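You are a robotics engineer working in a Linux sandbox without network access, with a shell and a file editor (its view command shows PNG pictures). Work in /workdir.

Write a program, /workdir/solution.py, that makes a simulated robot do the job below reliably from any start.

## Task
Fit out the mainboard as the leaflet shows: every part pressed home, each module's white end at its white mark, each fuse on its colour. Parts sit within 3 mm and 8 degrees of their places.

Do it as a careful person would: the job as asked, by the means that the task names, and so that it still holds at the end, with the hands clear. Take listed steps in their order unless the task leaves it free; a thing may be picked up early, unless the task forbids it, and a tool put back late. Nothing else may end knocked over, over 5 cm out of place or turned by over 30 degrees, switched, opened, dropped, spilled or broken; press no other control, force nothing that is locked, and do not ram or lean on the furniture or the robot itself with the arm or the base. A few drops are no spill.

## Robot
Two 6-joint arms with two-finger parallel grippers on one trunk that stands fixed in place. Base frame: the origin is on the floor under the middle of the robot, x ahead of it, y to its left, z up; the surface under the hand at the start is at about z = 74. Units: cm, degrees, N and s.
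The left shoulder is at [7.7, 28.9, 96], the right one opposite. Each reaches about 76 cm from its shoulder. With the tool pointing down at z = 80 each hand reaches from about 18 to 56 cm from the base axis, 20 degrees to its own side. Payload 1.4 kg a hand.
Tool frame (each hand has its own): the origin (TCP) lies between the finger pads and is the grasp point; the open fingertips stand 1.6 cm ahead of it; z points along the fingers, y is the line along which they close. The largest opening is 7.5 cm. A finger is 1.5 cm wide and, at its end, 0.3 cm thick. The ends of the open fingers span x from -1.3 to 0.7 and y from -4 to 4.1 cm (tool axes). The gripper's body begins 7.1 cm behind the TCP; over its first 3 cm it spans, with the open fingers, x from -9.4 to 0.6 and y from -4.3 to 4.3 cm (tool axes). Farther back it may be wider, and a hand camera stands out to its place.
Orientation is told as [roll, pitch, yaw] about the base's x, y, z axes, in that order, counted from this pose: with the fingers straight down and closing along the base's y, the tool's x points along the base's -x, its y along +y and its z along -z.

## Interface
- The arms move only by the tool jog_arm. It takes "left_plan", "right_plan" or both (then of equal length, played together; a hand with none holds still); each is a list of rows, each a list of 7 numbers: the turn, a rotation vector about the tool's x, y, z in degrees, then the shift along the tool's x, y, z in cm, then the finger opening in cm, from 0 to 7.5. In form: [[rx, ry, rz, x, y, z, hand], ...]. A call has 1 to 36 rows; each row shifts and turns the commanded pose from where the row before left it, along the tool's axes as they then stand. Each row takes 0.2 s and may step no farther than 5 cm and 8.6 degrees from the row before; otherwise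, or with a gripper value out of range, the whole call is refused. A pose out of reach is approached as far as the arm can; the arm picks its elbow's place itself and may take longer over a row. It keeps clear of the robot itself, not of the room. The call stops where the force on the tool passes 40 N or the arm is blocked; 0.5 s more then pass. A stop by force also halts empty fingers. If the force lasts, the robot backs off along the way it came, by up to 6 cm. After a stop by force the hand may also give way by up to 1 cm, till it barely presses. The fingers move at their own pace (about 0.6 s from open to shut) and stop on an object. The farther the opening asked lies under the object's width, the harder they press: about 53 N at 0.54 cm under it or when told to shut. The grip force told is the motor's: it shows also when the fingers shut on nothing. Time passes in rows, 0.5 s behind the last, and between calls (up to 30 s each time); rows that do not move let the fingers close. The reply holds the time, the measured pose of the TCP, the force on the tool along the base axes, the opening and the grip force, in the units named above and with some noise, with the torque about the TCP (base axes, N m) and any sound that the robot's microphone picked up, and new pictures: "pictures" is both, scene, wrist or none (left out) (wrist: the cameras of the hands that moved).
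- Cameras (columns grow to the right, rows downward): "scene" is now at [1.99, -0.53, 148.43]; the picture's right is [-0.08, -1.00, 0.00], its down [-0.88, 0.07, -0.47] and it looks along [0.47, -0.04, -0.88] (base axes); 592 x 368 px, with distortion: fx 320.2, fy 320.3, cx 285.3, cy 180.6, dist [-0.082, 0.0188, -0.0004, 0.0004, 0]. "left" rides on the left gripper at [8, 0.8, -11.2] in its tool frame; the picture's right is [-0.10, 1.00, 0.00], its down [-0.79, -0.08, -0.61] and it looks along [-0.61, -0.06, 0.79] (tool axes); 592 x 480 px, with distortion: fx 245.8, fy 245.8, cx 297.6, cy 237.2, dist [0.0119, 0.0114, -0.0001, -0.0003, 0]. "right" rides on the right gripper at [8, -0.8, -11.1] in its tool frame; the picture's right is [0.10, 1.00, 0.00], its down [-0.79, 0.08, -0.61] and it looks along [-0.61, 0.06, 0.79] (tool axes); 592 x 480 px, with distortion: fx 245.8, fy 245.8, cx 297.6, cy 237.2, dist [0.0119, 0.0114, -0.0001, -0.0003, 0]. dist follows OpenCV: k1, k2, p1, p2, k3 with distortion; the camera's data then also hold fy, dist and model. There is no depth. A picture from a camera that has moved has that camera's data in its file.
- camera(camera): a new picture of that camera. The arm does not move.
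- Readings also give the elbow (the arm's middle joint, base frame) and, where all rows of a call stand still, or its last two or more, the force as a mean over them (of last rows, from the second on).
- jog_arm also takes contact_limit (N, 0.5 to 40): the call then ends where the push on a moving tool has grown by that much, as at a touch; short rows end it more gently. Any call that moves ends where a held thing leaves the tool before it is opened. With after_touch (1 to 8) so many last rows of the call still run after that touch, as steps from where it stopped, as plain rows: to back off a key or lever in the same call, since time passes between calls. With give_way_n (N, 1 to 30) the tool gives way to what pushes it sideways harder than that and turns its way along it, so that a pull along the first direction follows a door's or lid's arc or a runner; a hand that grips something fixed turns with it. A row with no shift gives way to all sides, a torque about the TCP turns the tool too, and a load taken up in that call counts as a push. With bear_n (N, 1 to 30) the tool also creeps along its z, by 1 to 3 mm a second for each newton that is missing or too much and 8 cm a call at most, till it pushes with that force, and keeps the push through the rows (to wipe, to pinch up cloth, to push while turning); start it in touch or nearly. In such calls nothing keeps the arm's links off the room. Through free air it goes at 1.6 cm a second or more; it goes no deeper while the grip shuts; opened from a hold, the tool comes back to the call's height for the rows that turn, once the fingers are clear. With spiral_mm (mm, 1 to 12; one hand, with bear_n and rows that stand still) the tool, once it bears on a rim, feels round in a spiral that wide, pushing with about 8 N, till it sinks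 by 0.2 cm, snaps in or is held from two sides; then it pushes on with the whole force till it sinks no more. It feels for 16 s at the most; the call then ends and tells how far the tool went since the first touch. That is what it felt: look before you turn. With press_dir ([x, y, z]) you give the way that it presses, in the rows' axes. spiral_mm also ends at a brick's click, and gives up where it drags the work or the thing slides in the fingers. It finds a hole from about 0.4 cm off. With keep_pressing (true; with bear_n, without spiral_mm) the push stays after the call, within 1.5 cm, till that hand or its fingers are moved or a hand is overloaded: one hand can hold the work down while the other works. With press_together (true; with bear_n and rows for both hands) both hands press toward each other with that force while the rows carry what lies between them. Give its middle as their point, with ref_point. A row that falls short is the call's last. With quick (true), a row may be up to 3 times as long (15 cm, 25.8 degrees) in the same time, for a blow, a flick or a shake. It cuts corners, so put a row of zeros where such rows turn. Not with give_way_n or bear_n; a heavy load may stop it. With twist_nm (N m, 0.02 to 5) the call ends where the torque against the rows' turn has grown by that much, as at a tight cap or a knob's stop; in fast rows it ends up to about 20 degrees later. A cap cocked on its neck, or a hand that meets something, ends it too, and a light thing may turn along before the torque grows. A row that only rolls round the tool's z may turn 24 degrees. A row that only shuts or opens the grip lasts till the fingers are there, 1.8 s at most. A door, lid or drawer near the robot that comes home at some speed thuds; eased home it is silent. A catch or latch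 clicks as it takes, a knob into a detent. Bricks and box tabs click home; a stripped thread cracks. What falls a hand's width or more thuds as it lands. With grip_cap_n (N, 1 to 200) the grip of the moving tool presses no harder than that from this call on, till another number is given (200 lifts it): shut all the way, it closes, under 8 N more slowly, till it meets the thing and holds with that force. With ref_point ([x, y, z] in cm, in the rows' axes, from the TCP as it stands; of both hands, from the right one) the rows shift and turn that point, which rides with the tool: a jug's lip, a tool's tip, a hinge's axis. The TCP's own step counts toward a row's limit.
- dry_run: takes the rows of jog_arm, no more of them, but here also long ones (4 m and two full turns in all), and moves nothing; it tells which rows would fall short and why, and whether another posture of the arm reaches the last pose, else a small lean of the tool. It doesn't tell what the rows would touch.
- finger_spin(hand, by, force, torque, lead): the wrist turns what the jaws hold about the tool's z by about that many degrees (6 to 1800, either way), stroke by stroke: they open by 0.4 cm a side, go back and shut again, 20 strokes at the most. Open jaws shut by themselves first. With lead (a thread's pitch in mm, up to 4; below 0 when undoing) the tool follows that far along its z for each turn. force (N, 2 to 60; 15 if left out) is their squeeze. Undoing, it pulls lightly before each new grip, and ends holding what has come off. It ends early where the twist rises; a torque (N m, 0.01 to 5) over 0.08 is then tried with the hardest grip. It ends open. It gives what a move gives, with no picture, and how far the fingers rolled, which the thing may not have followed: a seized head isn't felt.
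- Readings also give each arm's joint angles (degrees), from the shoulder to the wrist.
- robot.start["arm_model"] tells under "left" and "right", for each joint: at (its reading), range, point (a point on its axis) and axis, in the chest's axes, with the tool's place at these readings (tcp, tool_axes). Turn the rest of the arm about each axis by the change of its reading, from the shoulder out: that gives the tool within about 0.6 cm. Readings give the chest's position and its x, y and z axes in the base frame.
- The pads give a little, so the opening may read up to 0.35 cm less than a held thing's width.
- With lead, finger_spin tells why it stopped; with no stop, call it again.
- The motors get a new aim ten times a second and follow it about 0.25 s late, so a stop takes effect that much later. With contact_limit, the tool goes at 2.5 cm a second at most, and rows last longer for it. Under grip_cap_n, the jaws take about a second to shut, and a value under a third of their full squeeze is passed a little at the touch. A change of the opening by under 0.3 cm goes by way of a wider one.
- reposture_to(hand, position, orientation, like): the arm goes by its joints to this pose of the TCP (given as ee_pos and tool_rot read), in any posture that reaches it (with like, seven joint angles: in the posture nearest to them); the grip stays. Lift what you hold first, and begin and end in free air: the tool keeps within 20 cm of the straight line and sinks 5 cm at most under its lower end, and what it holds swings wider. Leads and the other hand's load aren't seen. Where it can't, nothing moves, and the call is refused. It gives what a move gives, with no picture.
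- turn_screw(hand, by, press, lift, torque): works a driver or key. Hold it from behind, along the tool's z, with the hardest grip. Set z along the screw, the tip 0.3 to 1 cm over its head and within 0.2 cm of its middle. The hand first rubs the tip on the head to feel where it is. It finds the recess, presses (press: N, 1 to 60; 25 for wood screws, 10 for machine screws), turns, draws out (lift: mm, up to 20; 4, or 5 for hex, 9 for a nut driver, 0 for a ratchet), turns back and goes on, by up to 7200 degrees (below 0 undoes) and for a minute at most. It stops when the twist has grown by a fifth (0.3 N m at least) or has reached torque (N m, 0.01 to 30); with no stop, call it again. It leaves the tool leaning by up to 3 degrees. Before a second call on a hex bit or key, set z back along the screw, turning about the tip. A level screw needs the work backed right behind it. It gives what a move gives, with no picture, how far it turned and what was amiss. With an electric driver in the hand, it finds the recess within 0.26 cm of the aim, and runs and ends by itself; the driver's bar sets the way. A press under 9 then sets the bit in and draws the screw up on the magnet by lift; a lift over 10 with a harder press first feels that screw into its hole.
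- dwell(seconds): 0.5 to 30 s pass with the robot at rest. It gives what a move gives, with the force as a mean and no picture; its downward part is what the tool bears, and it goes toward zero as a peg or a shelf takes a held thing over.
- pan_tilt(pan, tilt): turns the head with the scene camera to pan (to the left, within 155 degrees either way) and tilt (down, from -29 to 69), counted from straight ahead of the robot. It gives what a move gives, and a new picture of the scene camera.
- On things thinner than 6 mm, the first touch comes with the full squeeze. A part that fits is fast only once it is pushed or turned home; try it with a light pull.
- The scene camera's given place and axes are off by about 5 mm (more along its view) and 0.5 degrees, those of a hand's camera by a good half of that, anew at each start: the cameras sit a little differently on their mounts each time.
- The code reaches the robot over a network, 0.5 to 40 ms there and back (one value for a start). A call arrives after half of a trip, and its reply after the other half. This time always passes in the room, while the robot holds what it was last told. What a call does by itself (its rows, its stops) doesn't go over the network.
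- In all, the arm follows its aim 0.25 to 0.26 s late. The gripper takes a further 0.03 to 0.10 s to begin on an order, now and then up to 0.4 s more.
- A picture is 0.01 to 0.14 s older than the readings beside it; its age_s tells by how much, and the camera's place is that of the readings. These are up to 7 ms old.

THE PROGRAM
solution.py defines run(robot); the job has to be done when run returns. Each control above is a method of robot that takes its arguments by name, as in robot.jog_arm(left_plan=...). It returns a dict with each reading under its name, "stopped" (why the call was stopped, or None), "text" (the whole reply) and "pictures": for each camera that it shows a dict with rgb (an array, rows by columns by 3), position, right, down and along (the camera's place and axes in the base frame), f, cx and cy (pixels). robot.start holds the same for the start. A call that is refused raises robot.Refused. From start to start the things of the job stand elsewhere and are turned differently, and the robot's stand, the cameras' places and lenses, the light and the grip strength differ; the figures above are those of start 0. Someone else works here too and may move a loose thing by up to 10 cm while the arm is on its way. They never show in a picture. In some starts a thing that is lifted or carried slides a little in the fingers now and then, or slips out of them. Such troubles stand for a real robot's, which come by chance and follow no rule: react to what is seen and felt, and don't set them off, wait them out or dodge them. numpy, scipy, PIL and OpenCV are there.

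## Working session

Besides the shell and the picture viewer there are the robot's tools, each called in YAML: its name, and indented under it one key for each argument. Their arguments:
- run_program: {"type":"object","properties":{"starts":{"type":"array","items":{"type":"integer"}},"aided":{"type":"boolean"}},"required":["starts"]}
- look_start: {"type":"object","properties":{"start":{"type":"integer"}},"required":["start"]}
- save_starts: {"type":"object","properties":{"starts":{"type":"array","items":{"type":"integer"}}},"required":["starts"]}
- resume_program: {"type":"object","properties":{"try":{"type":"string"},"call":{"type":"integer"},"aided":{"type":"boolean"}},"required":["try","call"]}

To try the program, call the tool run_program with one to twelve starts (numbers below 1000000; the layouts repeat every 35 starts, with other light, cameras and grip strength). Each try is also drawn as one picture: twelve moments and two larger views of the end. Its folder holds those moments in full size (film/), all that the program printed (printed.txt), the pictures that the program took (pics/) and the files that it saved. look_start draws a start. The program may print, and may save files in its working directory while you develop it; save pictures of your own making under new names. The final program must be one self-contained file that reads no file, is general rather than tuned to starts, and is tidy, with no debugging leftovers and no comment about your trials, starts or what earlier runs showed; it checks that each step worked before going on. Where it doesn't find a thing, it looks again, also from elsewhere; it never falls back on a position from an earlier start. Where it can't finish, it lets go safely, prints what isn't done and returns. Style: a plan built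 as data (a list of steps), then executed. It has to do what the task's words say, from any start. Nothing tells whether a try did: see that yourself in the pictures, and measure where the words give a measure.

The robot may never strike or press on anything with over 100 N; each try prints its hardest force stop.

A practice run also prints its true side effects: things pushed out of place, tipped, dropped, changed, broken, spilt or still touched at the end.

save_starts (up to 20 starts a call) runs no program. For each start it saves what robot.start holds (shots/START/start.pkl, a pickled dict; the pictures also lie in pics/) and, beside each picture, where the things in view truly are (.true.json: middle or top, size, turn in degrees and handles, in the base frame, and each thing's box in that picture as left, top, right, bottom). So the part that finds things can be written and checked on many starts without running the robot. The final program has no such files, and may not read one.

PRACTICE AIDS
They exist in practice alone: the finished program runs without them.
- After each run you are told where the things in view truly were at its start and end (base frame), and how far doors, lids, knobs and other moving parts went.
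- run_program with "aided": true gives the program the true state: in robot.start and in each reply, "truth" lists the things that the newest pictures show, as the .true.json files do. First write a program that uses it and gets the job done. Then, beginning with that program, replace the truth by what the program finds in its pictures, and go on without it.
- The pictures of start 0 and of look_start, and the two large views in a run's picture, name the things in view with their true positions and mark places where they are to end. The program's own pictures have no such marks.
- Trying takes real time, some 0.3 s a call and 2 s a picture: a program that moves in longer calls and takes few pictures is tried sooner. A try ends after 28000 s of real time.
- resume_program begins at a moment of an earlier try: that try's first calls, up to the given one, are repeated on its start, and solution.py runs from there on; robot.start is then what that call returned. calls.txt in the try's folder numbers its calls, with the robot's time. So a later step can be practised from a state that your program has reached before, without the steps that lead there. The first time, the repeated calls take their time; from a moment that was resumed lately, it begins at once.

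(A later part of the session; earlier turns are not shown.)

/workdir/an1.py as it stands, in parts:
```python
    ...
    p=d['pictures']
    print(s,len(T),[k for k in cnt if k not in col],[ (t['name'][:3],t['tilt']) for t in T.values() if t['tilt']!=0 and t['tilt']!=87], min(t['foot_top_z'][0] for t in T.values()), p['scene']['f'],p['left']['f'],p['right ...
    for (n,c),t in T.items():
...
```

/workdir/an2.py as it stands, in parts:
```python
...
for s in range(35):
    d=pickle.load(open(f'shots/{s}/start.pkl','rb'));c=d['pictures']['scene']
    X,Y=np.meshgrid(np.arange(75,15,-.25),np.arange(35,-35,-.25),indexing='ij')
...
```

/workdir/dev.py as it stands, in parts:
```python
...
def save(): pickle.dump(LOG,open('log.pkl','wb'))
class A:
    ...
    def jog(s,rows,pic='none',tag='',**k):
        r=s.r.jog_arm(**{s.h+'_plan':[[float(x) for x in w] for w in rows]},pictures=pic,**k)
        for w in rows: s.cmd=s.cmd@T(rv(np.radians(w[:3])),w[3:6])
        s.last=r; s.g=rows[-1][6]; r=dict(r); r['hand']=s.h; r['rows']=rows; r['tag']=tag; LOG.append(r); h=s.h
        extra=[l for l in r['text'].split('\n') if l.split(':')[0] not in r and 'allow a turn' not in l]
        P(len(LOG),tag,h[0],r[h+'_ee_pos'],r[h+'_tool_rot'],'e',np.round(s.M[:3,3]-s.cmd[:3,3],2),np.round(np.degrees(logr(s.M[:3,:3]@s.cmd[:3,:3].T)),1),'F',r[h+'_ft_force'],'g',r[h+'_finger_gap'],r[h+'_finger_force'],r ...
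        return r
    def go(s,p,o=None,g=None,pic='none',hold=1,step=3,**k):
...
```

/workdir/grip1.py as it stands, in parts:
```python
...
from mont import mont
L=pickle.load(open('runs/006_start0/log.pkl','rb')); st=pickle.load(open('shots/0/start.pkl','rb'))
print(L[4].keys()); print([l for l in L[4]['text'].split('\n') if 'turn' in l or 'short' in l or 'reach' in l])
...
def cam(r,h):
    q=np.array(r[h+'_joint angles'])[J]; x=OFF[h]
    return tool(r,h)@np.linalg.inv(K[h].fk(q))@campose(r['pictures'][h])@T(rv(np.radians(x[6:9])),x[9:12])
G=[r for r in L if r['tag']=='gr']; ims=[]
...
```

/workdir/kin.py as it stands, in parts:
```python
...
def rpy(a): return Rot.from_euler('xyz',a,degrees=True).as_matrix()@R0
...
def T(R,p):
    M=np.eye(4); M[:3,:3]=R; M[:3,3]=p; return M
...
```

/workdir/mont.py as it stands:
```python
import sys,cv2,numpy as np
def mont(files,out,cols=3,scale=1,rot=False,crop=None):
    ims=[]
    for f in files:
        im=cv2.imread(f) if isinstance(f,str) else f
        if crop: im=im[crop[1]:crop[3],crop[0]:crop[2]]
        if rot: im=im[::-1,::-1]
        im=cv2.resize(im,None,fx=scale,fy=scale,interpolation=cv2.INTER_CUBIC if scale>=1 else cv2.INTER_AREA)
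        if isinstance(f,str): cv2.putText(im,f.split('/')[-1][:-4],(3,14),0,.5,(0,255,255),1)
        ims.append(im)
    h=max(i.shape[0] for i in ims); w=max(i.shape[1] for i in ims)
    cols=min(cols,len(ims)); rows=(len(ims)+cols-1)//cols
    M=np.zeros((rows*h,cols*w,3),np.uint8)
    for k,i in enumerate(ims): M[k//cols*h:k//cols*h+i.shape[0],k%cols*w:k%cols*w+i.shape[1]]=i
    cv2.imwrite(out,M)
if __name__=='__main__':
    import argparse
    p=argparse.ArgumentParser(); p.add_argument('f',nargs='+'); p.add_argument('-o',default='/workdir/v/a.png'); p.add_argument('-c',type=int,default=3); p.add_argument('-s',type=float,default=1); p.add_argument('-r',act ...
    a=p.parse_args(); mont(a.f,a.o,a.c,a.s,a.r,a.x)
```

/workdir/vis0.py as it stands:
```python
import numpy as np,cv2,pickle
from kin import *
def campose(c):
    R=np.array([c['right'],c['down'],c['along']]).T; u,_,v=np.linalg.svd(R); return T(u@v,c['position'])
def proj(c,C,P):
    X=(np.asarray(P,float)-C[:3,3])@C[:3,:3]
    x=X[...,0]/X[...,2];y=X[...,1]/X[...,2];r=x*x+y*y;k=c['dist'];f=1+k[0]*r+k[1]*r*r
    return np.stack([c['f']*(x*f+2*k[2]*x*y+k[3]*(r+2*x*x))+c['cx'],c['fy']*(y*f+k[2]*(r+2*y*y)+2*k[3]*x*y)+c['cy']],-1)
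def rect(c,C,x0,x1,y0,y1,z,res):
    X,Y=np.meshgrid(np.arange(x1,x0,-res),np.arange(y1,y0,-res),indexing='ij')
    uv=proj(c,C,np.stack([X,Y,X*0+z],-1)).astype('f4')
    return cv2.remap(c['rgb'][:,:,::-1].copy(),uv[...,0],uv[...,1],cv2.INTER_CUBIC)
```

View /workdir/v/a.png

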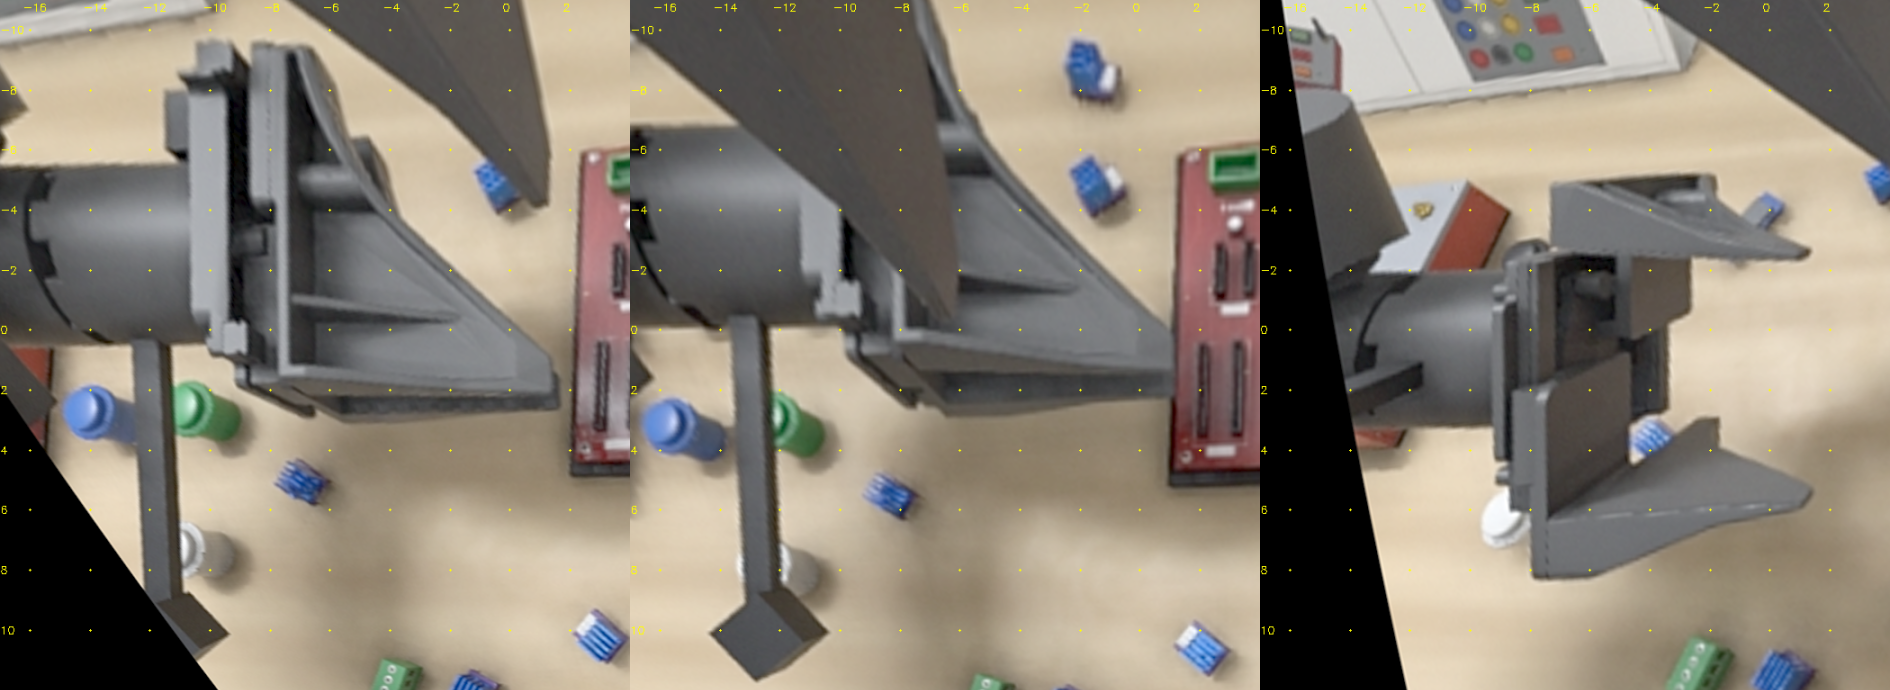

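View /workdir/v/b.png

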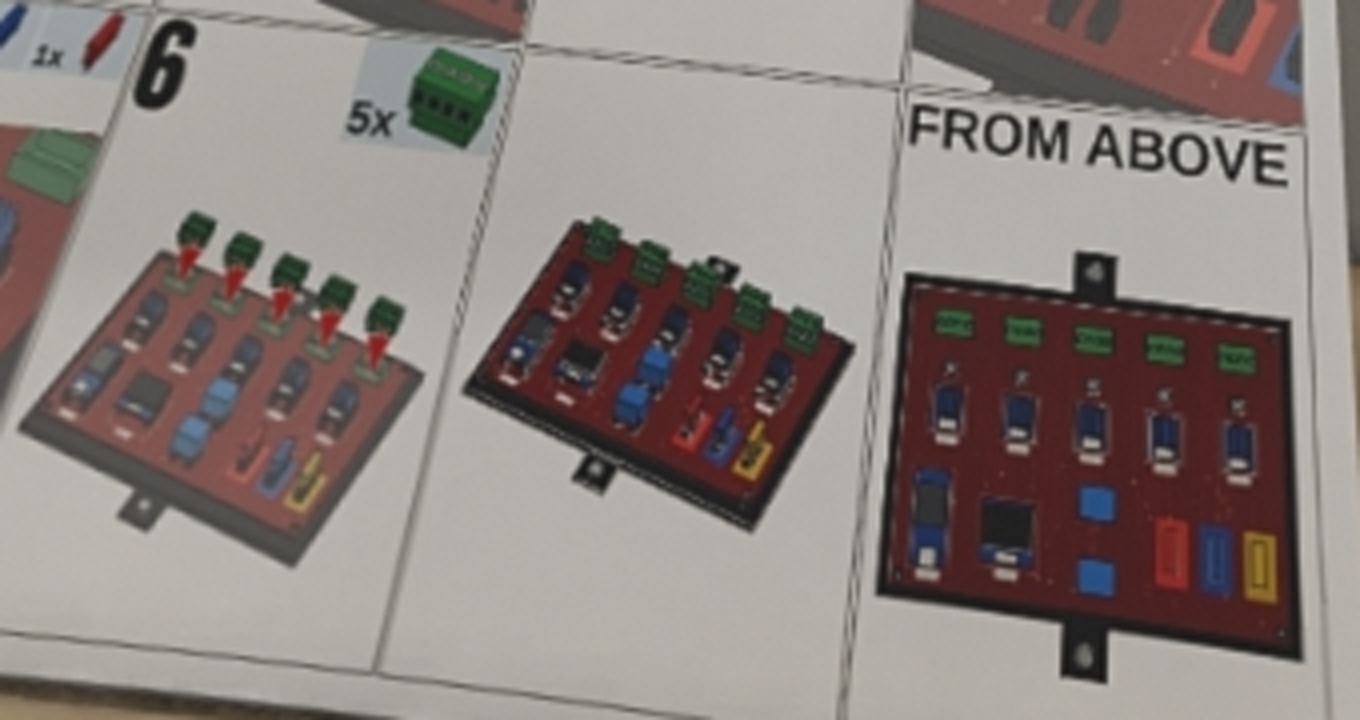

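```bash
cd /workdir
python3 - <<'E'
import pickle,cv2,numpy as np,json
from mont import mont
from vis0 import *
L=pickle.load(open('runs/006_start0/log.pkl','rb'))
ims=[]
for r in [r for r in L if r['tag']=='gap'][::2]:
    im=r['pictures']['right']['rgb'][::-1,::-1,::-1][120:300,200:410]; ims.append(cv2.resize(((im/255.)**.55*255).astype('u1'),None,fx=3,fy=3,interpolation=cv2.INTER_CUBIC))
A=np.hstack(ims); ims=[]
for s in (1,2,4,7,10,11,12,13,18,19,20,22,23,28,31,14):
    d=pickle.load(open(f'shots/{s}/start.pkl','rb')); best=None
    for h in('left','right'):
        for t in json.load(open(f'shots/{s}/pics/000_{h}.true.json'))['things']:
            if 'fuse' in t['name'] and 'box' in t and t['box'][1]<220:
                sc=t['foot_top_z'][1]+(t['box'][2]-t['box'][0])*.002
                if best is None or sc>best[0]: best=(sc,h,t)
    _,h,t=best; b=t['box']; im=cv2.getRectSubPix(d['pictures'][h]['rgb'][:,:,::-1].copy(),(78,78),((b[0]+b[2])/2,(b[1]+b[3])/2))[::-1,::-1]
    im=cv2.resize(im,(236,236),interpolation=cv2.INTER_CUBIC); cv2.putText(im,f"{s} {t['tilt']} {t['foot_top_z']}",(2,14),0,.5,(0,0,0)); ims.append(im)
B=np.vstack([np.hstack(ims[:8]),np.hstack(ims[8:])]); cv2.imwrite('v/a.png',np.vstack([A[:,:1888],B]))
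E
```

```text
(no output)
```

View /workdir/v/a.png

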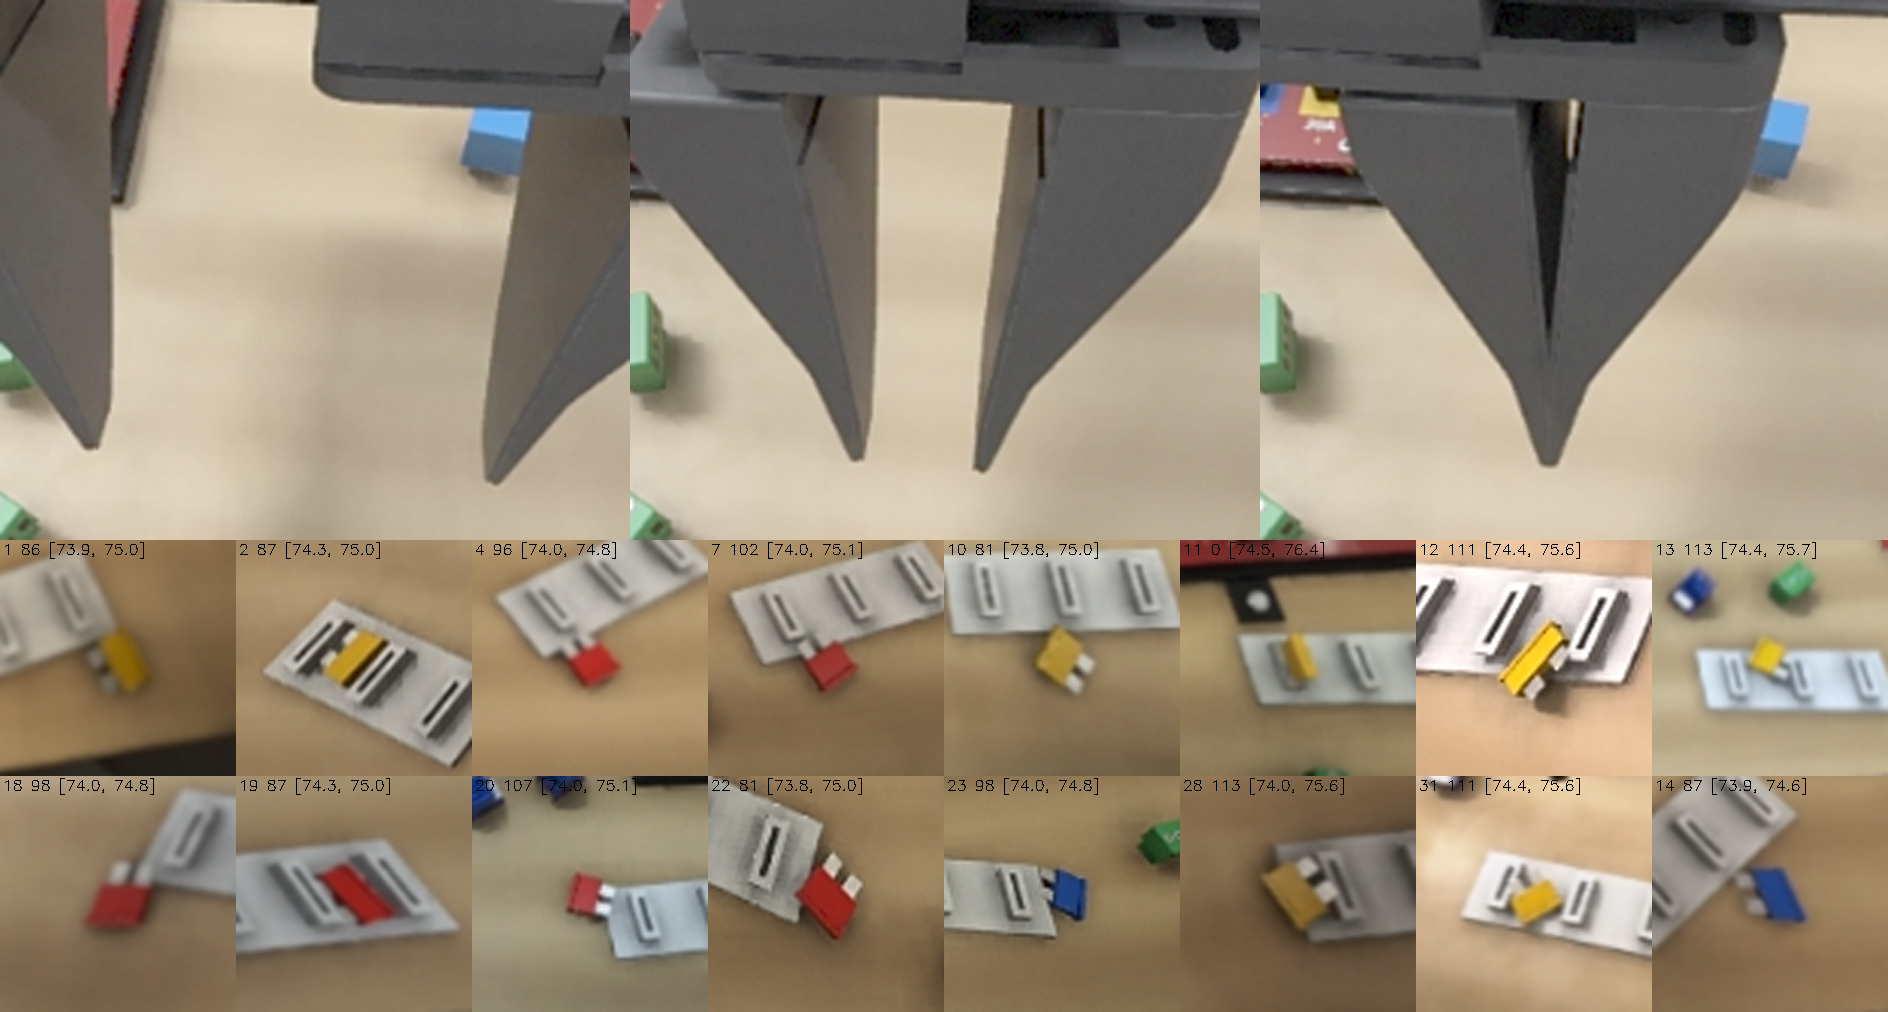

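```bash
mkdir -p /workdir/src; cd /workdir; cat > src/s1_geom.py <<'E'
"""Fit out the mainboard as its leaflet shows.

The hand cameras find the board and the loose parts by matching box models to the pictures, and
the board doubles as the target on which the arms' joint errors are measured.  Each part is picked
up, set down and gripped anew if no single grip serves both the table and the socket, lined up over
its socket by sight, pressed home and checked.  Lengths are in cm; poses are 4 x 4 matrices.
"""
import itertools
from dataclasses import dataclass, field

import cv2
import numpy as np
from scipy.spatial import ConvexHull
from scipy.spatial.transform import Rotation

# ------------------------------------------------------------------------------------- geometry

X, Y, Z = np.eye(3)
TOOL_DOWN = np.diag([-1.0, 1.0, -1.0])


def turn(vector):
    """The rotation matrix of a rotation vector given in degrees."""
    return cv2.Rodrigues(np.radians(np.asarray(vector, float)))[0]


def turn_of(matrix):
    """The rotation vector, in degrees, of a rotation matrix."""
    return Rotation.from_matrix(matrix[:3, :3]).as_rotvec(degrees=True)


def frame(position=(0, 0, 0), rotation=np.eye(3)):
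    pose = np.eye(4)
    pose[:3, :3], pose[:3, 3] = rotation, position
    return pose


def inverse(pose):
    return frame(-pose[:3, 3] @ pose[:3, :3], pose[:3, :3].T)


def carry(pose, points):
    return np.asarray(points, float) @ pose[:3, :3].T + pose[:3, 3]


def shifted(pose, shift):
    return frame(shift) @ pose


def nudge(twist):
    """The pose of a small shift (cm) and turn (degrees), six numbers in all."""
    return frame(twist[:3], turn(twist[3:6]))


def twist_between(a, b):
    """The shift and the turn, along the base's axes, that lead from pose a to pose b."""
    return np.r_[b[:3, 3] - a[:3, 3], turn_of(b[:3, :3] @ a[:3, :3].T)]


def norm(vectors):
    return np.linalg.norm(vectors, axis=-1)


def unit(vectors):
    return vectors / (norm(vectors)[..., None] + 1e-12)


def squared_up(matrix):
    left, _, right = np.linalg.svd(matrix)
    return left @ right


E
cat > src/shape_cls.py <<'E'
CUBE = np.array(list(itertools.product((0, 1), repeat=3)))
CUBE_FACES = [(0, 1, 3, 2), (4, 6, 7, 5), (0, 4, 5, 1), (2, 3, 7, 6), (0, 2, 6, 4), (1, 5, 7, 3)]
CUBE_EDGES = [(a, a | bit) for bit in (4, 2, 1) for a in range(8) if not a & bit]


def box(paint, size, z, at=(0, 0)):
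    """A solid of the given length and width, between two heights."""
    low = np.array([at[0] - size[0] / 2, at[1] - size[1] / 2, z[0]])
    return PAINT[paint], low + CUBE * [size[0], size[1], z[1] - z[0]]


def pair(paint, size, z, spacing, at=(0, 0)):
    return [box(paint, size, z, (at[0], at[1] + side * spacing / 2)) for side in (-1, 1)]


class Shape:
    """A rigid thing made of painted six-sided convex solids."""

    def __init__(self, solids, pitch=0.13):
        self.paints = np.array([paint for paint, _ in solids])
        self.corners = np.array([corners for _, corners in solids])
        self.points = self.corners.reshape(-1, 3)
        self.low, self.high = self.points.min(0), self.points.max(0)
        self.middle, self.radius = (self.low + self.high) / 2, norm(self.high - self.low) / 2
        self.faces = self.corners[:, CUBE_FACES]
        normals = unit(np.cross(self.faces[:, :, 2] - self.faces[:, :, 0], self.faces[:, :, 3] - self.faces[:, :, 1]))
        outward = self.faces.mean(2) - self.corners.mean(1)[:, None]
        self.normals = normals * np.sign((normals * outward).sum(2))[..., None]
        self.offsets = np.einsum("sfk,sck->sfc", self.normals, self.corners).max(2)
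        spots, ways = [], []
        for a, b in self.corners[:, CUBE_EDGES].reshape(-1, 2, 3):
            length = norm(b - a)
            if length > 0.18:
                count = max(1, round((length - 0.12) / pitch))
                spots += [a + unit(b - a) * (0.06 + (length - 0.12) * (k + 0.5) / count) for k in range(count)]
                ways += [unit(b - a)] * count
        self.edge_points, self.edge_ways = np.array(spots), np.array(ways)

    def cast(self, eye, rays):
        """How many ray lengths from the eye each ray meets the shape, and on which paint."""
        reach, paint = np.full(len(rays), np.inf), np.zeros(len(rays), int)
        near = norm(np.cross(unit(rays), self.middle - eye)) < self.radius
        slope = self.normals.transpose(1, 0, 2).astype("f4") @ rays[near].T.astype("f4") + np.float32(1e-12)
        steps = (self.offsets - self.normals @ eye).T[..., None].astype("f4") / slope
        enter = np.where(slope < 0, steps, -np.inf).max(0)
        enter[(enter > np.where(slope > 0, steps, np.inf).min(0)) | (enter < 0)] = np.inf
        reach[near], paint[near] = enter.min(0), self.paints[enter.argmin(0)]
        return reach, paint


E
cat > pm.py <<'E'
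exec(open('/workdir/src/s1_geom.py').read())
COL=dict(table=(185,160,120),black=(25,24,24),pcb=(110,32,38),green=(55,135,70),white=(205,200,195),red=(185,42,38),blue=(38,65,140),yellow=(190,150,25),sky=(60,120,195),purple=(60,30,80),grey=(80,80,82),pin=(110,95,60),finger=(45,43,42))
PAINT={n:i for i,n in enumerate(COL)}; COLOURS=np.array(list(COL.values()),float)
exec(open('/workdir/src/shape_cls.py').read())
class View:
    def __init__(s,c,pose):
        K=np.array([[c['f'],0,c['cx']],[0,c['fy'],c['cy']],[0,0,1]]); h,w=c['rgb'].shape[:2]
        s.f=c['f']; s.centre=np.array([c['cx'],c['cy']]); K2=K.copy(); K2[1,1]=s.f
        mp=cv2.initUndistortRectifyMap(K,np.array(c['dist'],float),None,K2,(w,h),cv2.CV_32FC1)
        s.rgb=cv2.remap(c['rgb'].astype('f4'),*mp,cv2.INTER_CUBIC,borderMode=cv2.BORDER_REPLICATE); s.pose=pose; s.hand=[]
    def project(s,p):
        l=(np.asarray(p,float)-s.pose[:3,3])@s.pose[:3,:3]; return s.centre+s.f*l[...,:2]/np.maximum(l[...,2:],1e-3),l[...,2]
    def holds(s,u,m=4): return (u>m).all(-1)&(u<np.array(s.rgb.shape[1::-1])-1-m).all(-1)
exec(open('/workdir/src/fit_fn.py').read())
def show(v,shape,pose,others=(),n=230,half=None,R=2):
    e=find_edges(v,shape,pose,others,R); c,z=v.project(carry(pose,shape.middle)); h=half or shape.radius*1.25*v.f/z; S=n/2/h
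    M=np.array([[S,0,n/2-S*c[0]],[0,S,n/2-S*c[1]]]); im=cv2.warpAffine(v.rgb,M,(n,n),flags=cv2.INTER_CUBIC); im=((np.clip(im,0,255)/255)**.7*255).astype('u1')[:,:,::-1].copy()
    for u,o,w in zip(v.project(carry(pose,shape.edge_points[e.index]))[0],e.offset,e.weight):
        p=M@[*u,1]; cv2.circle(im,(int(p[0]*8),int(p[1]*8)),8,(0,255,0) if w>0 and abs(o)<.7 else (255,0,255),-1,cv2.LINE_AA,3)
    return im[::-1,::-1].copy()
E
cat > src/fit_fn.py <<'E'
def cast(things, eye, rays):
    """Like Shape.cast for a list of (shape, pose); what hits none of them sees the table."""
    reach, paint = np.full(len(rays), np.inf), np.full(len(rays), PAINT["table"])
    for shape, pose in things:
        its_reach, its_paint = shape.cast(carry(inverse(pose), eye), rays @ pose[:3, :3])
        paint = np.where(its_reach < reach, its_paint, paint)
        reach = np.minimum(reach, its_reach)
    return reach, paint


@dataclass
class Edges:
    """Where a picture shows the edges of a model, measured across each edge in pixels."""
    index: np.ndarray
    offset: np.ndarray
    weight: np.ndarray
    slopes: np.ndarray  # the offset that each part of a twist of the model, and a blur bias, explains


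def find_edges(view, shape, pose, others, search):
    """Look up to `search` pixels to either side of each visible edge for its change of colour."""
    things, eye = [(shape, pose), *others, *view.hand], view.pose[:3, 3]
    points = carry(pose, shape.edge_points)
    pixels, depth = view.project(points)
    index = np.flatnonzero(view.holds(pixels) & (depth > 2))
    index = index[cast(things, eye, points[index] - eye)[0] > 1 - 0.01 / depth[index]]
    rays = points[index] - eye
    across = np.cross(unit(rays), shape.edge_ways[index] @ pose[:3, :3].T)
    aside = unit(across) * depth[index, None] / view.f
    sides = cast(things, eye, np.vstack([rays + k * aside for k in (-1.1, -0.03, 0.03, 1.1)]))[1].reshape(4, -1)
    keep = (sides[0] == sides[1]) & (sides[2] == sides[3]) & (sides[0] != sides[3]) & (norm(across) > 0.3)
    keep &= (sides != PAINT["pin"]).all(0)
    index, across, sides = index[keep], unit(across[keep]), sides[:, keep]
    if not len(index):
        return Edges(index, np.zeros(0), np.zeros(0), np.zeros((0, 7)))
    gradient = (across @ view.pose[:3, :3])[:, :2]
    normal = unit(gradient)
    steps = np.arange(-search - 1.5, search + 1.51, 0.5)
    profile = 0
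    for along in (-0.8, 0, 0.8):
        grid = (pixels[index] + along * normal[:, ::-1] * [1, -1])[:, None] + steps[:, None] * normal[:, None]
        profile = profile + cv2.remap(view.rgb, grid.astype("f4"), None, cv2.INTER_CUBIC, None, cv2.BORDER_REPLICATE) / 3
    expected = unit(COLOURS[sides[3]] - COLOURS[sides[0]])
    change = profile[:, 4:] - profile[:, :-4]
    response = (change * expected[:, None]).sum(2)
    inner, steps = response[:, 1:-1], steps[3:-3]
    peaks = (inner >= response[:, :-2]) & (inner > response[:, 2:]) & (inner > 6)
    merit = peaks * np.abs(inner) ** 1.5 / (norm(change)[:, 1:-1] + 1e-6) * np.exp(-0.5 * (steps / search) ** 2)
    best, rows = merit.argmax(1), np.arange(len(index))
    before, peak, after = (response[rows, best + k] for k in range(3))
    found = merit.max(1) > 0
    offset = found * (steps[best] + 0.25 * (before - after) / np.minimum(before - 2 * peak + after, -1e-6))
    push = across @ pose[:3, :3] * (view.f / depth[index] / norm(gradient))[:, None]
    lever = np.radians(np.cross(shape.edge_points[index] - shape.middle, push))
    return Edges(index, offset, found * np.clip(peak / 30, 0, 1), np.c_[push, lever, expected.sum(1) / 3 ** 0.5])


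@dataclass
class Fit:
    pose: np.ndarray
    share: float  # of the edge points in sight, the share that lies on an edge of the picture
    count: int
    spread: np.ndarray = None  # covariance of a twist about the shape's middle, in its own axes


def fit(shape, pose, views, others=(), slack=None, searches=(4, 3, 2, 2), expected=None):
    """Move a shape until its edges lie on those in the views.

    `slack` is the covariance (or the six deviations) of a twist about the shape's middle, along
    the base's axes, by which the result may plausibly differ from the `expected` pose.
    """
    slack = np.array([2, 2, 2, 10, 10, 10.0]) if slack is None else np.asarray(slack, float)
    slack = np.diag(slack ** 2) if slack.ndim == 1 else slack
    centre = frame(shape.middle)
    expected = (pose if expected is None else expected) @ centre
    for search in searches:
        found = [find_edges(view, shape, pose, others, search) for view in views]
        offset, weight, slopes = (np.concatenate([getattr(e, k) for e in found]) for k in ("offset", "weight", "slopes"))
        axes = np.kron(np.eye(2), pose[:3, :3])
        prior = np.diag([0.0] * 6 + [1 / 0.2 ** 2])
        prior[:6, :6] = axes.T @ np.linalg.inv(slack) @ axes
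        pull = prior @ np.r_[twist_between(pose @ centre, expected) @ axes, 0]
        step = np.zeros(7)
        for scale in np.maximum(search / np.array([1.5, 2, 3, 4, 5, 6, 6]), 0.4):
            trust = weight / (1 + ((offset - slopes @ step) / scale) ** 2) / (1.5 * scale) ** 2
            information = slopes.T @ (slopes * trust[:, None]) + prior
            step = np.linalg.solve(information, slopes.T @ (trust * offset) + pull)
        pose = pose @ centre @ nudge(step) @ inverse(centre)
    good = (weight > 0) & (np.abs(offset - slopes @ step) < 0.7)
    return Fit(pose, good.sum() / max(len(good), 1), good.sum(), np.linalg.inv(information)[:6, :6])


E
cat > ba2.py <<'E'
from pm import *
import pickle,sys
from mont import mont
from kin import Kin,J
from vis0 import campose
np.set_printoptions(precision=2,suppress=True,linewidth=200)
L=pickle.load(open('runs/005_start0/log.pkl','rb')); V=[r for r in L if r['tag']=='view']; C0=pickle.load(open('cams0.pkl','rb')); _,Cs,MK,_,ids=pickle.load(open('ba3.pkl','rb'))
W=frame([46.62,-9.3,74]); views=[View(r['pictures'][r['hand']],W@Cs[i] if i in Cs else C0[i]) for i,r in enumerate(V)]
TT={tuple(t['centre']):t for r in V for t in r['truth']}
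def mod(g): return [box('blue',(g.L,g.W),(g.zt-.16,g.zt))]
M={'screen module':(dict(L=2.8,W=2.8,zt=1.01,gx=.25,gl=1.9,gw=2.6,top=1.4,wx=-1.1,wl=.42,ww=1.2,wh=1.06),lambda g:mod(g)+[box('black',(g.gl,g.gw),(g.zt,g.top),(g.gx,0)),box('white',(g.wl,g.ww),(g.zt,g.wh),(g.wx,0)),*pair('pin',(1.05,.1),(0,.85),2.2)],['L','W','top']),
'processor module':(dict(L=4.4,W=1.8,zt=1.01,gx=.6,gl=2.,gw=1.3,gh=1.3,top=1.4,wx=-1.85,wl=.7,ww=.8,hl=3.7,hz=.6),lambda g:mod(g)+[box('grey',(g.gl,g.gw),(g.zt,g.gh),(g.gx,0)),box('white',(g.wl,g.ww),(g.zt,g.top),(g.wx,0)),*pair('black',(g.hl,.25),(g.hz,g.zt-.16),1.52),*pair('pin',(3.6,.1),(0,.6),1.52)],['L','top']),
'driver module':(dict(L=2.05,W=1.52,zt=1.01,gx=.25,gl=1.2,gw=1.2,top=2.26,wx=-.72,wl=.45,ww=1.,wh=1.1,hl=2.,hz=.6,fb=1.25),lambda g:[box('purple',(g.L,g.W),(g.zt-.16,g.zt)),box('blue',(g.gl,g.gw),(g.zt,g.fb),(g.gx,0)),*[box('blue',(g.gl,.1),(g.fb,g.top),(g.gx,k*(g.gw-.1)/4)) for k in range(-2,3)],box('white',(g.wl,g.ww),(g.zt,g.wh),(g.wx,0)),*pair('black',(g.hl,.25),(g.hz,g.zt-.16),1.27),*pair('pin',(1.85,.1),(0,.6),1.27)],['L','top']),
'blue relay':(dict(L=1.5,W=1.9,z0=.6,top=2.15),lambda g:[box('sky',(g.L,g.W),(g.z0,g.top)),*pair('pin',(1.,.1),(0,g.z0),1.2)],['W','top']),
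'terminal plug':(dict(L=1.3,W=2.1,z0=.8,top=2.,tl=.85,tw=1.8),lambda g:[box('green',(g.L,g.W),(g.z0,g.top)),box('green',(g.tl,g.tw),(0,g.z0))],['W','top']),
'fuse':(dict(L=1.9,W=.6,zc=1.7,top=1.9,bl=1.7,bw=.42,z0=.65,px=.46,pl=.5),lambda g:[box(g.c,(g.L,g.W),(g.zc,g.top)),box(g.c,(g.bl,g.bw),(g.z0,g.zc)),*[box('white',(g.pl,.08),(0,g.z0),(s*g.px,0)) for s in(1,-1)]],['L','top'])}
ims=[];OBS={}
for name,(p,mk,fixed) in M.items():
    obs=[]
    solids=lambda p,c:mk(type('o',(),dict(p,c=c)))
    for c,t in TT.items():
        if name not in t['name']: continue
        col=t['name'].split()[0]; sh=Shape(solids(p,col))
        for i,v in enumerate(views):
            u,z=v.project(c)
            if not(3<z and norm(np.array(c)-v.pose[:3,3])<22 and v.holds(u,25) and u[1]<(185 if 150<u[0]<440 else 260)): continue
            best=None
            if name=='fuse': Rs=[turn([0,0,t['yaw']+a])@turn([87,0,0]) for a in (0,90,180,270)]
            else: Rs=[turn([0,0,t['yaw']+a]) for a in (90,-90)]
            for k,R in enumerate(Rs):
                f=fit(sh,frame(c,R)@frame(-sh.middle),[v],(),[.5,.5,.3,1,1,2],(12,9,6,4,3,2,2))
                if best is None or f.share>best[0].share: best=(f,k)
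            if best[0].share>.45: obs.append([v,best[0].pose,col,best[1],frame(c,Rs[best[1]])@frame(-sh.middle)])
    keys=[k for k in p if k not in fixed]
    for it in range(8):
        H=np.eye(len(keys))*100; g=np.zeros(len(keys)); qs=[]
        cache={}
        for o in obs:
            v,pose,col=o[:3]
            if col not in cache:
                sh=Shape(solids(p,col)); c0=sh.corners; dP=[]
                own=[]
                for k in keys:
                    s2=Shape(solids({**p,k:p[k]+1e-6},col)); dP.append((s2.edge_points-sh.edge_points)/1e-6 if len(s2.edge_points)==len(sh.edge_points) else sh.edge_points*0)
                cache[col]=sh,np.array(dP)
            sh,dP=cache[col]
            f=fit(sh,pose,[v],(),[.5,.5,.3,1,1,2],(2,2),o[4]); o[1]=f.pose; qs.append(f.share)
            e=find_edges(v,sh,f.pose,(),2); w=e.weight/(1+(e.offset/(1 if it<4 else .5))**2); Jp=np.einsum('kij,ij->ik',dP[:,e.index],e.slopes[:,:3]); Jc=e.slopes
            A=np.linalg.solve(Jc.T@(Jc*w[:,None])+np.diag([1,1,1,.3,.3,.1,10]),(Jc*w[:,None]).T); Jp=Jp-Jc@(A@Jp); r=e.offset-Jc@(A@e.offset)
            H+=Jp.T@(Jp*w[:,None]); g+=Jp.T@(w*r)
        for k,d in zip(keys,np.linalg.solve(H,g)): p[k]+=d
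    print(name,len(obs),np.bincount([o[3] for o in obs]),np.mean(qs).round(2),{k:round(float(v),2) for k,v in p.items()},'dz',np.median([o[1][2,3]-o[4][2,3] for o in obs]).round(2))
    obs.sort(key=lambda o:norm(o[1][:3,3]-o[0].pose[:3,3]))
    ims+=[show(o[0],Shape(solids(p,o[2])),o[1]) for o in obs[:4]]
mont(ims,'v/a.png',8)
E
time python3 ba2.py
```

```text
screen module 1 [1] 0.85 {'L': 2.8, 'W': 2.8, 'zt': 0.92, 'gx': 0.21, 'gl': 1.86, 'gw': 2.55, 'top': 1.4, 'wx': -1.09, 'wl': 0.4, 'ww': 1.05, 'wh': 1.17} dz 0.03
processor module 3 [3] 0.91 {'L': 4.4, 'W': 1.76, 'zt': 1.0, 'gx': 0.62, 'gl': 1.98, 'gw': 1.46, 'gh': 1.32, 'top': 1.4, 'wx': -1.83, 'wl': 0.79, 'ww': 0.77, 'hl': 3.74, 'hz': 0.61} dz -0.34
driver module 19 [18  1] 0.74 {'L': 2.05, 'W': 1.5, 'zt': 1.08, 'gx': 0.26, 'gl': 1.23, 'gw': 1.25, 'top': 2.26, 'wx': -0.73, 'wl': 0.45, 'ww': 0.91, 'wh': 1.24, 'hl': 1.96, 'hz': 0.64, 'fb': 1.34} dz -0.04
blue relay 5 [5] 0.82 {'L': 1.49, 'W': 1.9, 'z0': 0.57, 'top': 2.15} dz 0.09
terminal plug 5 [5] 0.83 {'L': 1.26, 'W': 2.1, 'z0': 0.84, 'top': 2.0, 'tl': 0.9, 'tw': 1.83} dz 0.03
fuse 12 [ 0 10  0  2] 0.79 {'L': 1.9, 'W': 0.5, 'zc': 1.7, 'top': 1.9, 'bl': 1.85, 'bw': 0.23, 'z0': 0.63, 'px': 0.46, 'pl': 0.51} dz -0.15
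real	0m8.820s
user	0m8.839s
sys	0m0.341s
```

View /workdir/v/a.png

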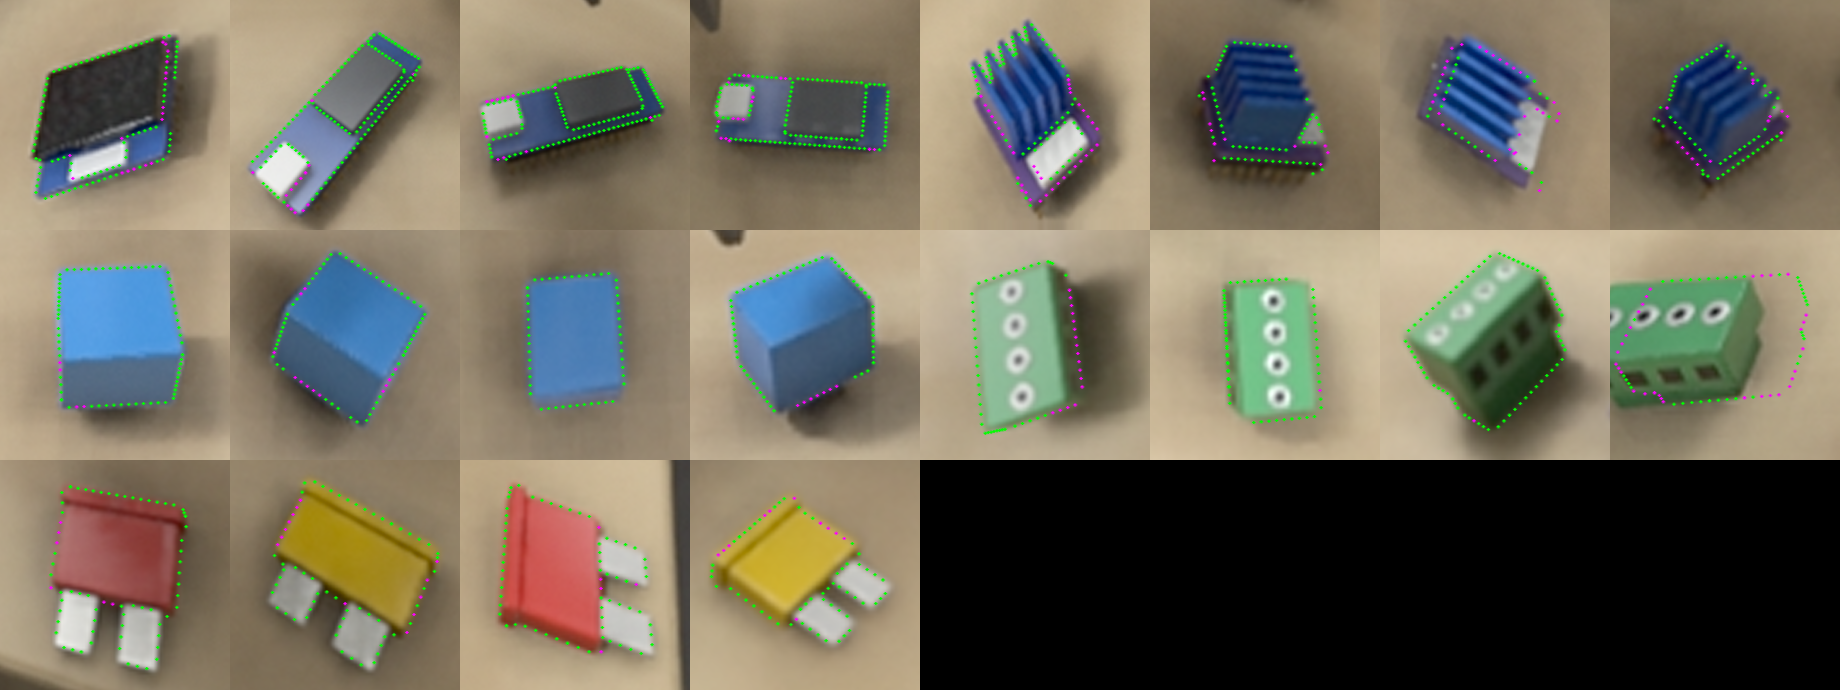

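```bash
cd /workdir
cat > ba3.py <<'E'
from pm import *
import pickle
from mont import mont
from vis0 import campose
from kin import rpy
from scipy.optimize import least_squares
np.set_printoptions(precision=2,suppress=True,linewidth=200)
p=dict(b0=-.1,f0=.55,i0=0.,o0=.15,b1=-1.9,f1=.6,i1=.02,o1=.55,z1=-.6,b2=-5.,f2=.6,i2=.15,o2=2.,z2=-4.,b3=-8.5,o3=2.6)
def fingers(p,gap):
    g=type('o',(),p); S=[(1.6,g.b0,g.f0,g.i0,g.o0),(g.z1,g.b1,g.f1,g.i1,g.o1),(g.z2,g.b2,g.f2,g.i2,g.o2),(-6.5,g.b3,g.f2,g.i2,g.o3)]; out=[]
    for s in(-1,1):
        for a,b in zip(S,S[1:]):
            out.append((PAINT['finger'],np.array([[(a,b)[k][1+i],s*(gap/2+(a,b)[k][3+j]),(a,b)[k][0]] for i,j,k in CUBE])))
    return Shape(out,.15)
G=[]
L=pickle.load(open('runs/006_start0/log.pkl','rb'))
mk=lambda r,h:(View(r['pictures'][h],inverse(frame(r[h+'_ee_pos'],rpy(r[h+'_tool_rot'])))@campose(r['pictures'][h])),r[h+'_finger_gap'])
G.append([[mk(r,'right') for r in L if r['tag']=='gap'],np.eye(4),'right'])
for s in range(36):
    st=pickle.load(open(f'shots/{s}/start.pkl','rb'))
    for h in('left','right'): G.append([[mk(st,h)],np.eye(4),h])
keys=[k for k in p if k not in('f2','i0x','b3','o3','z2')]
for it in range(10):
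    H=np.eye(len(keys))*30; g=np.zeros(len(keys)); C={}; R=[10,8,6,4,3,3,2,2,2,2][it]; qs=[]
    for gi,o in enumerate(G):
        rows=[]
        for v,gap in o[0]:
            gap=round(gap,2)
            if gap not in C:
                sh=fingers(p,gap); C[gap]=sh,np.array([(fingers({**p,k:p[k]+1e-7},gap).edge_points-sh.edge_points)/1e-7 for k in keys])
            sh,dP=C[gap]; e=find_edges(v,sh,o[1],(),R); k=sh.edge_points[e.index,2]>-4
            rows.append((e.offset[k],(e.weight/(1+(e.offset/(R/4))**2))[k]*(e.weight[k]>.99),e.slopes[k][:,[0,1,2,6]],np.einsum('kij,ij->ik',dP[:,e.index],e.slopes[:,:3])[k]))
        r,w,Jc,Jp=[np.concatenate(x) for x in zip(*rows)]; w=w*(10 if gi==0 else 1); qs.append(np.mean(np.abs(r[w>0])<.5))
        pr=np.diag([1/.3**2*10]*3+[100]); Hi=np.linalg.inv(Jc.T@(Jc*w[:,None])+pr); b=Jc.T@(w*r)-pr@np.r_[o[1][:3,3],0]; x=Hi@b; o[1]=shifted(o[1],x[:3])
        B=Jp.T@(Jc*w[:,None]); H+=Jp.T@(Jp*w[:,None])-B@Hi@B.T; g+=Jp.T@(w*r)-B@x
    for k,d in zip(keys,np.linalg.solve(H,g)): p[k]+=d
print({k:round(float(v),2) for k,v in p.items()},np.mean(qs),qs[0])
for h in('left','right'): O=np.array([o[1][:3,3] for o in G if o[2]==h]); print(h,O.mean(0),O.std(0),G[1 if h=='left' else 2][0][0][0].pose[:3].round(4))
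print(G[0][1][:3,3],G[2][1][:3,3])
mont([show(v,fingers(p,gap),G[0][1],n=560,half=100) for v,gap in G[0][0][::2]],'v/a.png',3)
E
time python3 ba3.py
```

```text
{'b0': -0.72, 'f0': 0.56, 'i0': 0.0, 'o0': 0.26, 'b1': -2.96, 'f1': 0.63, 'i1': 0.06, 'o1': 0.7, 'z1': -1.18, 'b2': -5.63, 'f2': 0.6, 'i2': 0.27, 'o2': 1.91, 'z2': -4.0, 'b3': -8.5, 'o3': 2.6} 0.8733362981633679 0.7413572343149808
left [-0.03 -0.08 -0.02] [0.22 0.19 0.19] [[ -0.1   -0.79  -0.61   7.91]
 [  1.    -0.08  -0.06   0.81]
 [ -0.    -0.61   0.79 -11.11]]
right [ 0.09 -0.03  0.  ] [0.26 0.17 0.21] [[  0.1   -0.79  -0.61   8.03]
 [  1.     0.08   0.06  -0.84]
 [ -0.    -0.61   0.79 -11.05]]
[ 0.3  -0.23 -0.29] [ 0.3  -0.25 -0.18]
real	0m20.018s
user	0m20.049s
sys	0m0.576s
```

View /workdir/v/a.png

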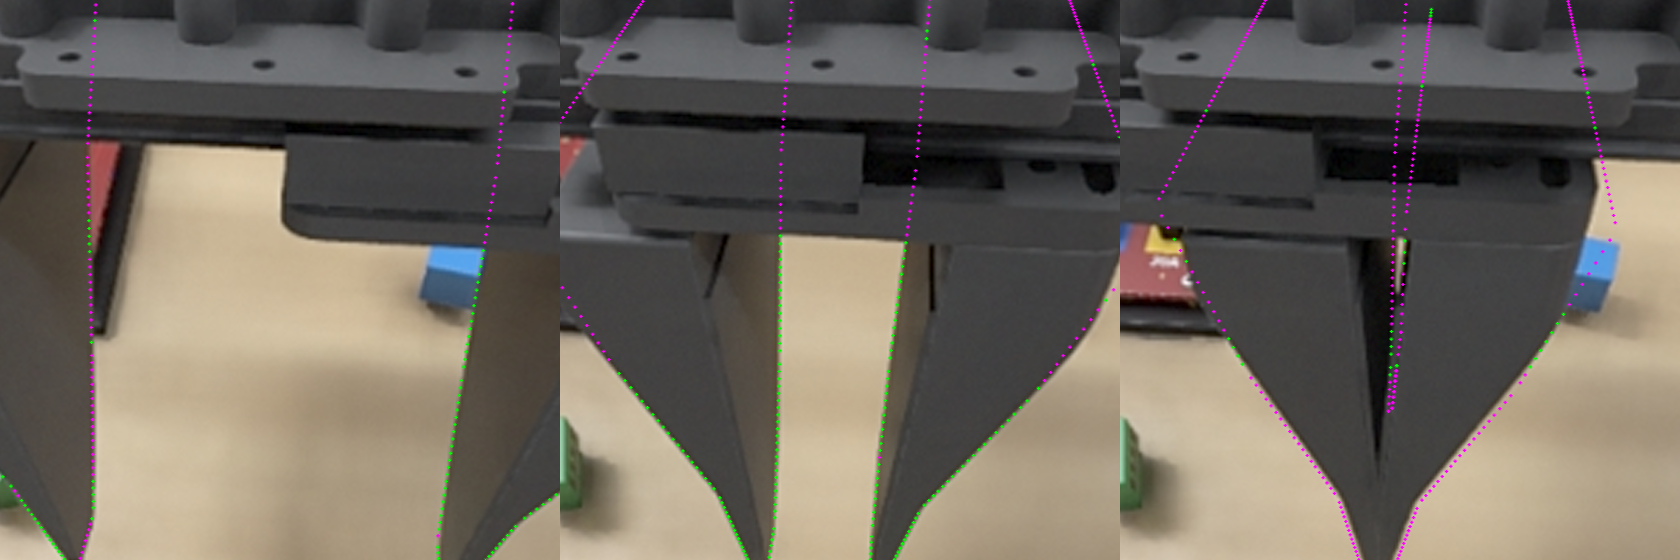

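```bash
cd /workdir
cat > solution.py <<'E'
import sys; sys.path.insert(0,'/workdir')
from dev import *
def run(robot):
    L=A(robot,'left');R=A(robot,'right')
    L.go([25,38,100],[0,0,0])
    for p0,o in (([44,-12,81],[0,-15,0]),([54,-8,81],[0,-30,0])):
        p=np.array(p0,float); up=np.array([0,0,1.])
        R.go(p+3*up,o); R.go(p,o,tag='A')
        for i in range(6): R.go(p,o,tag='hold')
        R.go(p,o,tag='hold',hold=15)
        for i in range(4):
            R.go(p+1.5*up,o,tag='up',hold=0); R.go(p,o,tag='down',step=.25,hold=0)
        for i in range(3):
            R.go(p+1.5*up,o,tag='up',hold=0); R.go(p,o,tag='downslow',step=.08,hold=0)
        for i in range(4):
            R.go(p+np.random.default_rng(i).normal(size=3)*.6,o,tag='off',hold=0); R.go(p,o,tag='back',hold=0)
            Rm=R.cmd[:3,:3]; rows=[]; last=np.zeros(3)
            for k,a in enumerate([.6,.5,.4,.32,.25,.2,.15,.1,.05,0]):
                d=(-1)**k*a*np.array([1,.6,.5]); rows.append([0,0,0,*(Rm.T@(d-last)),7.5]); last=d
            R.jog(rows,tag='dither')
    save()
E
```

```text
(no output)
```

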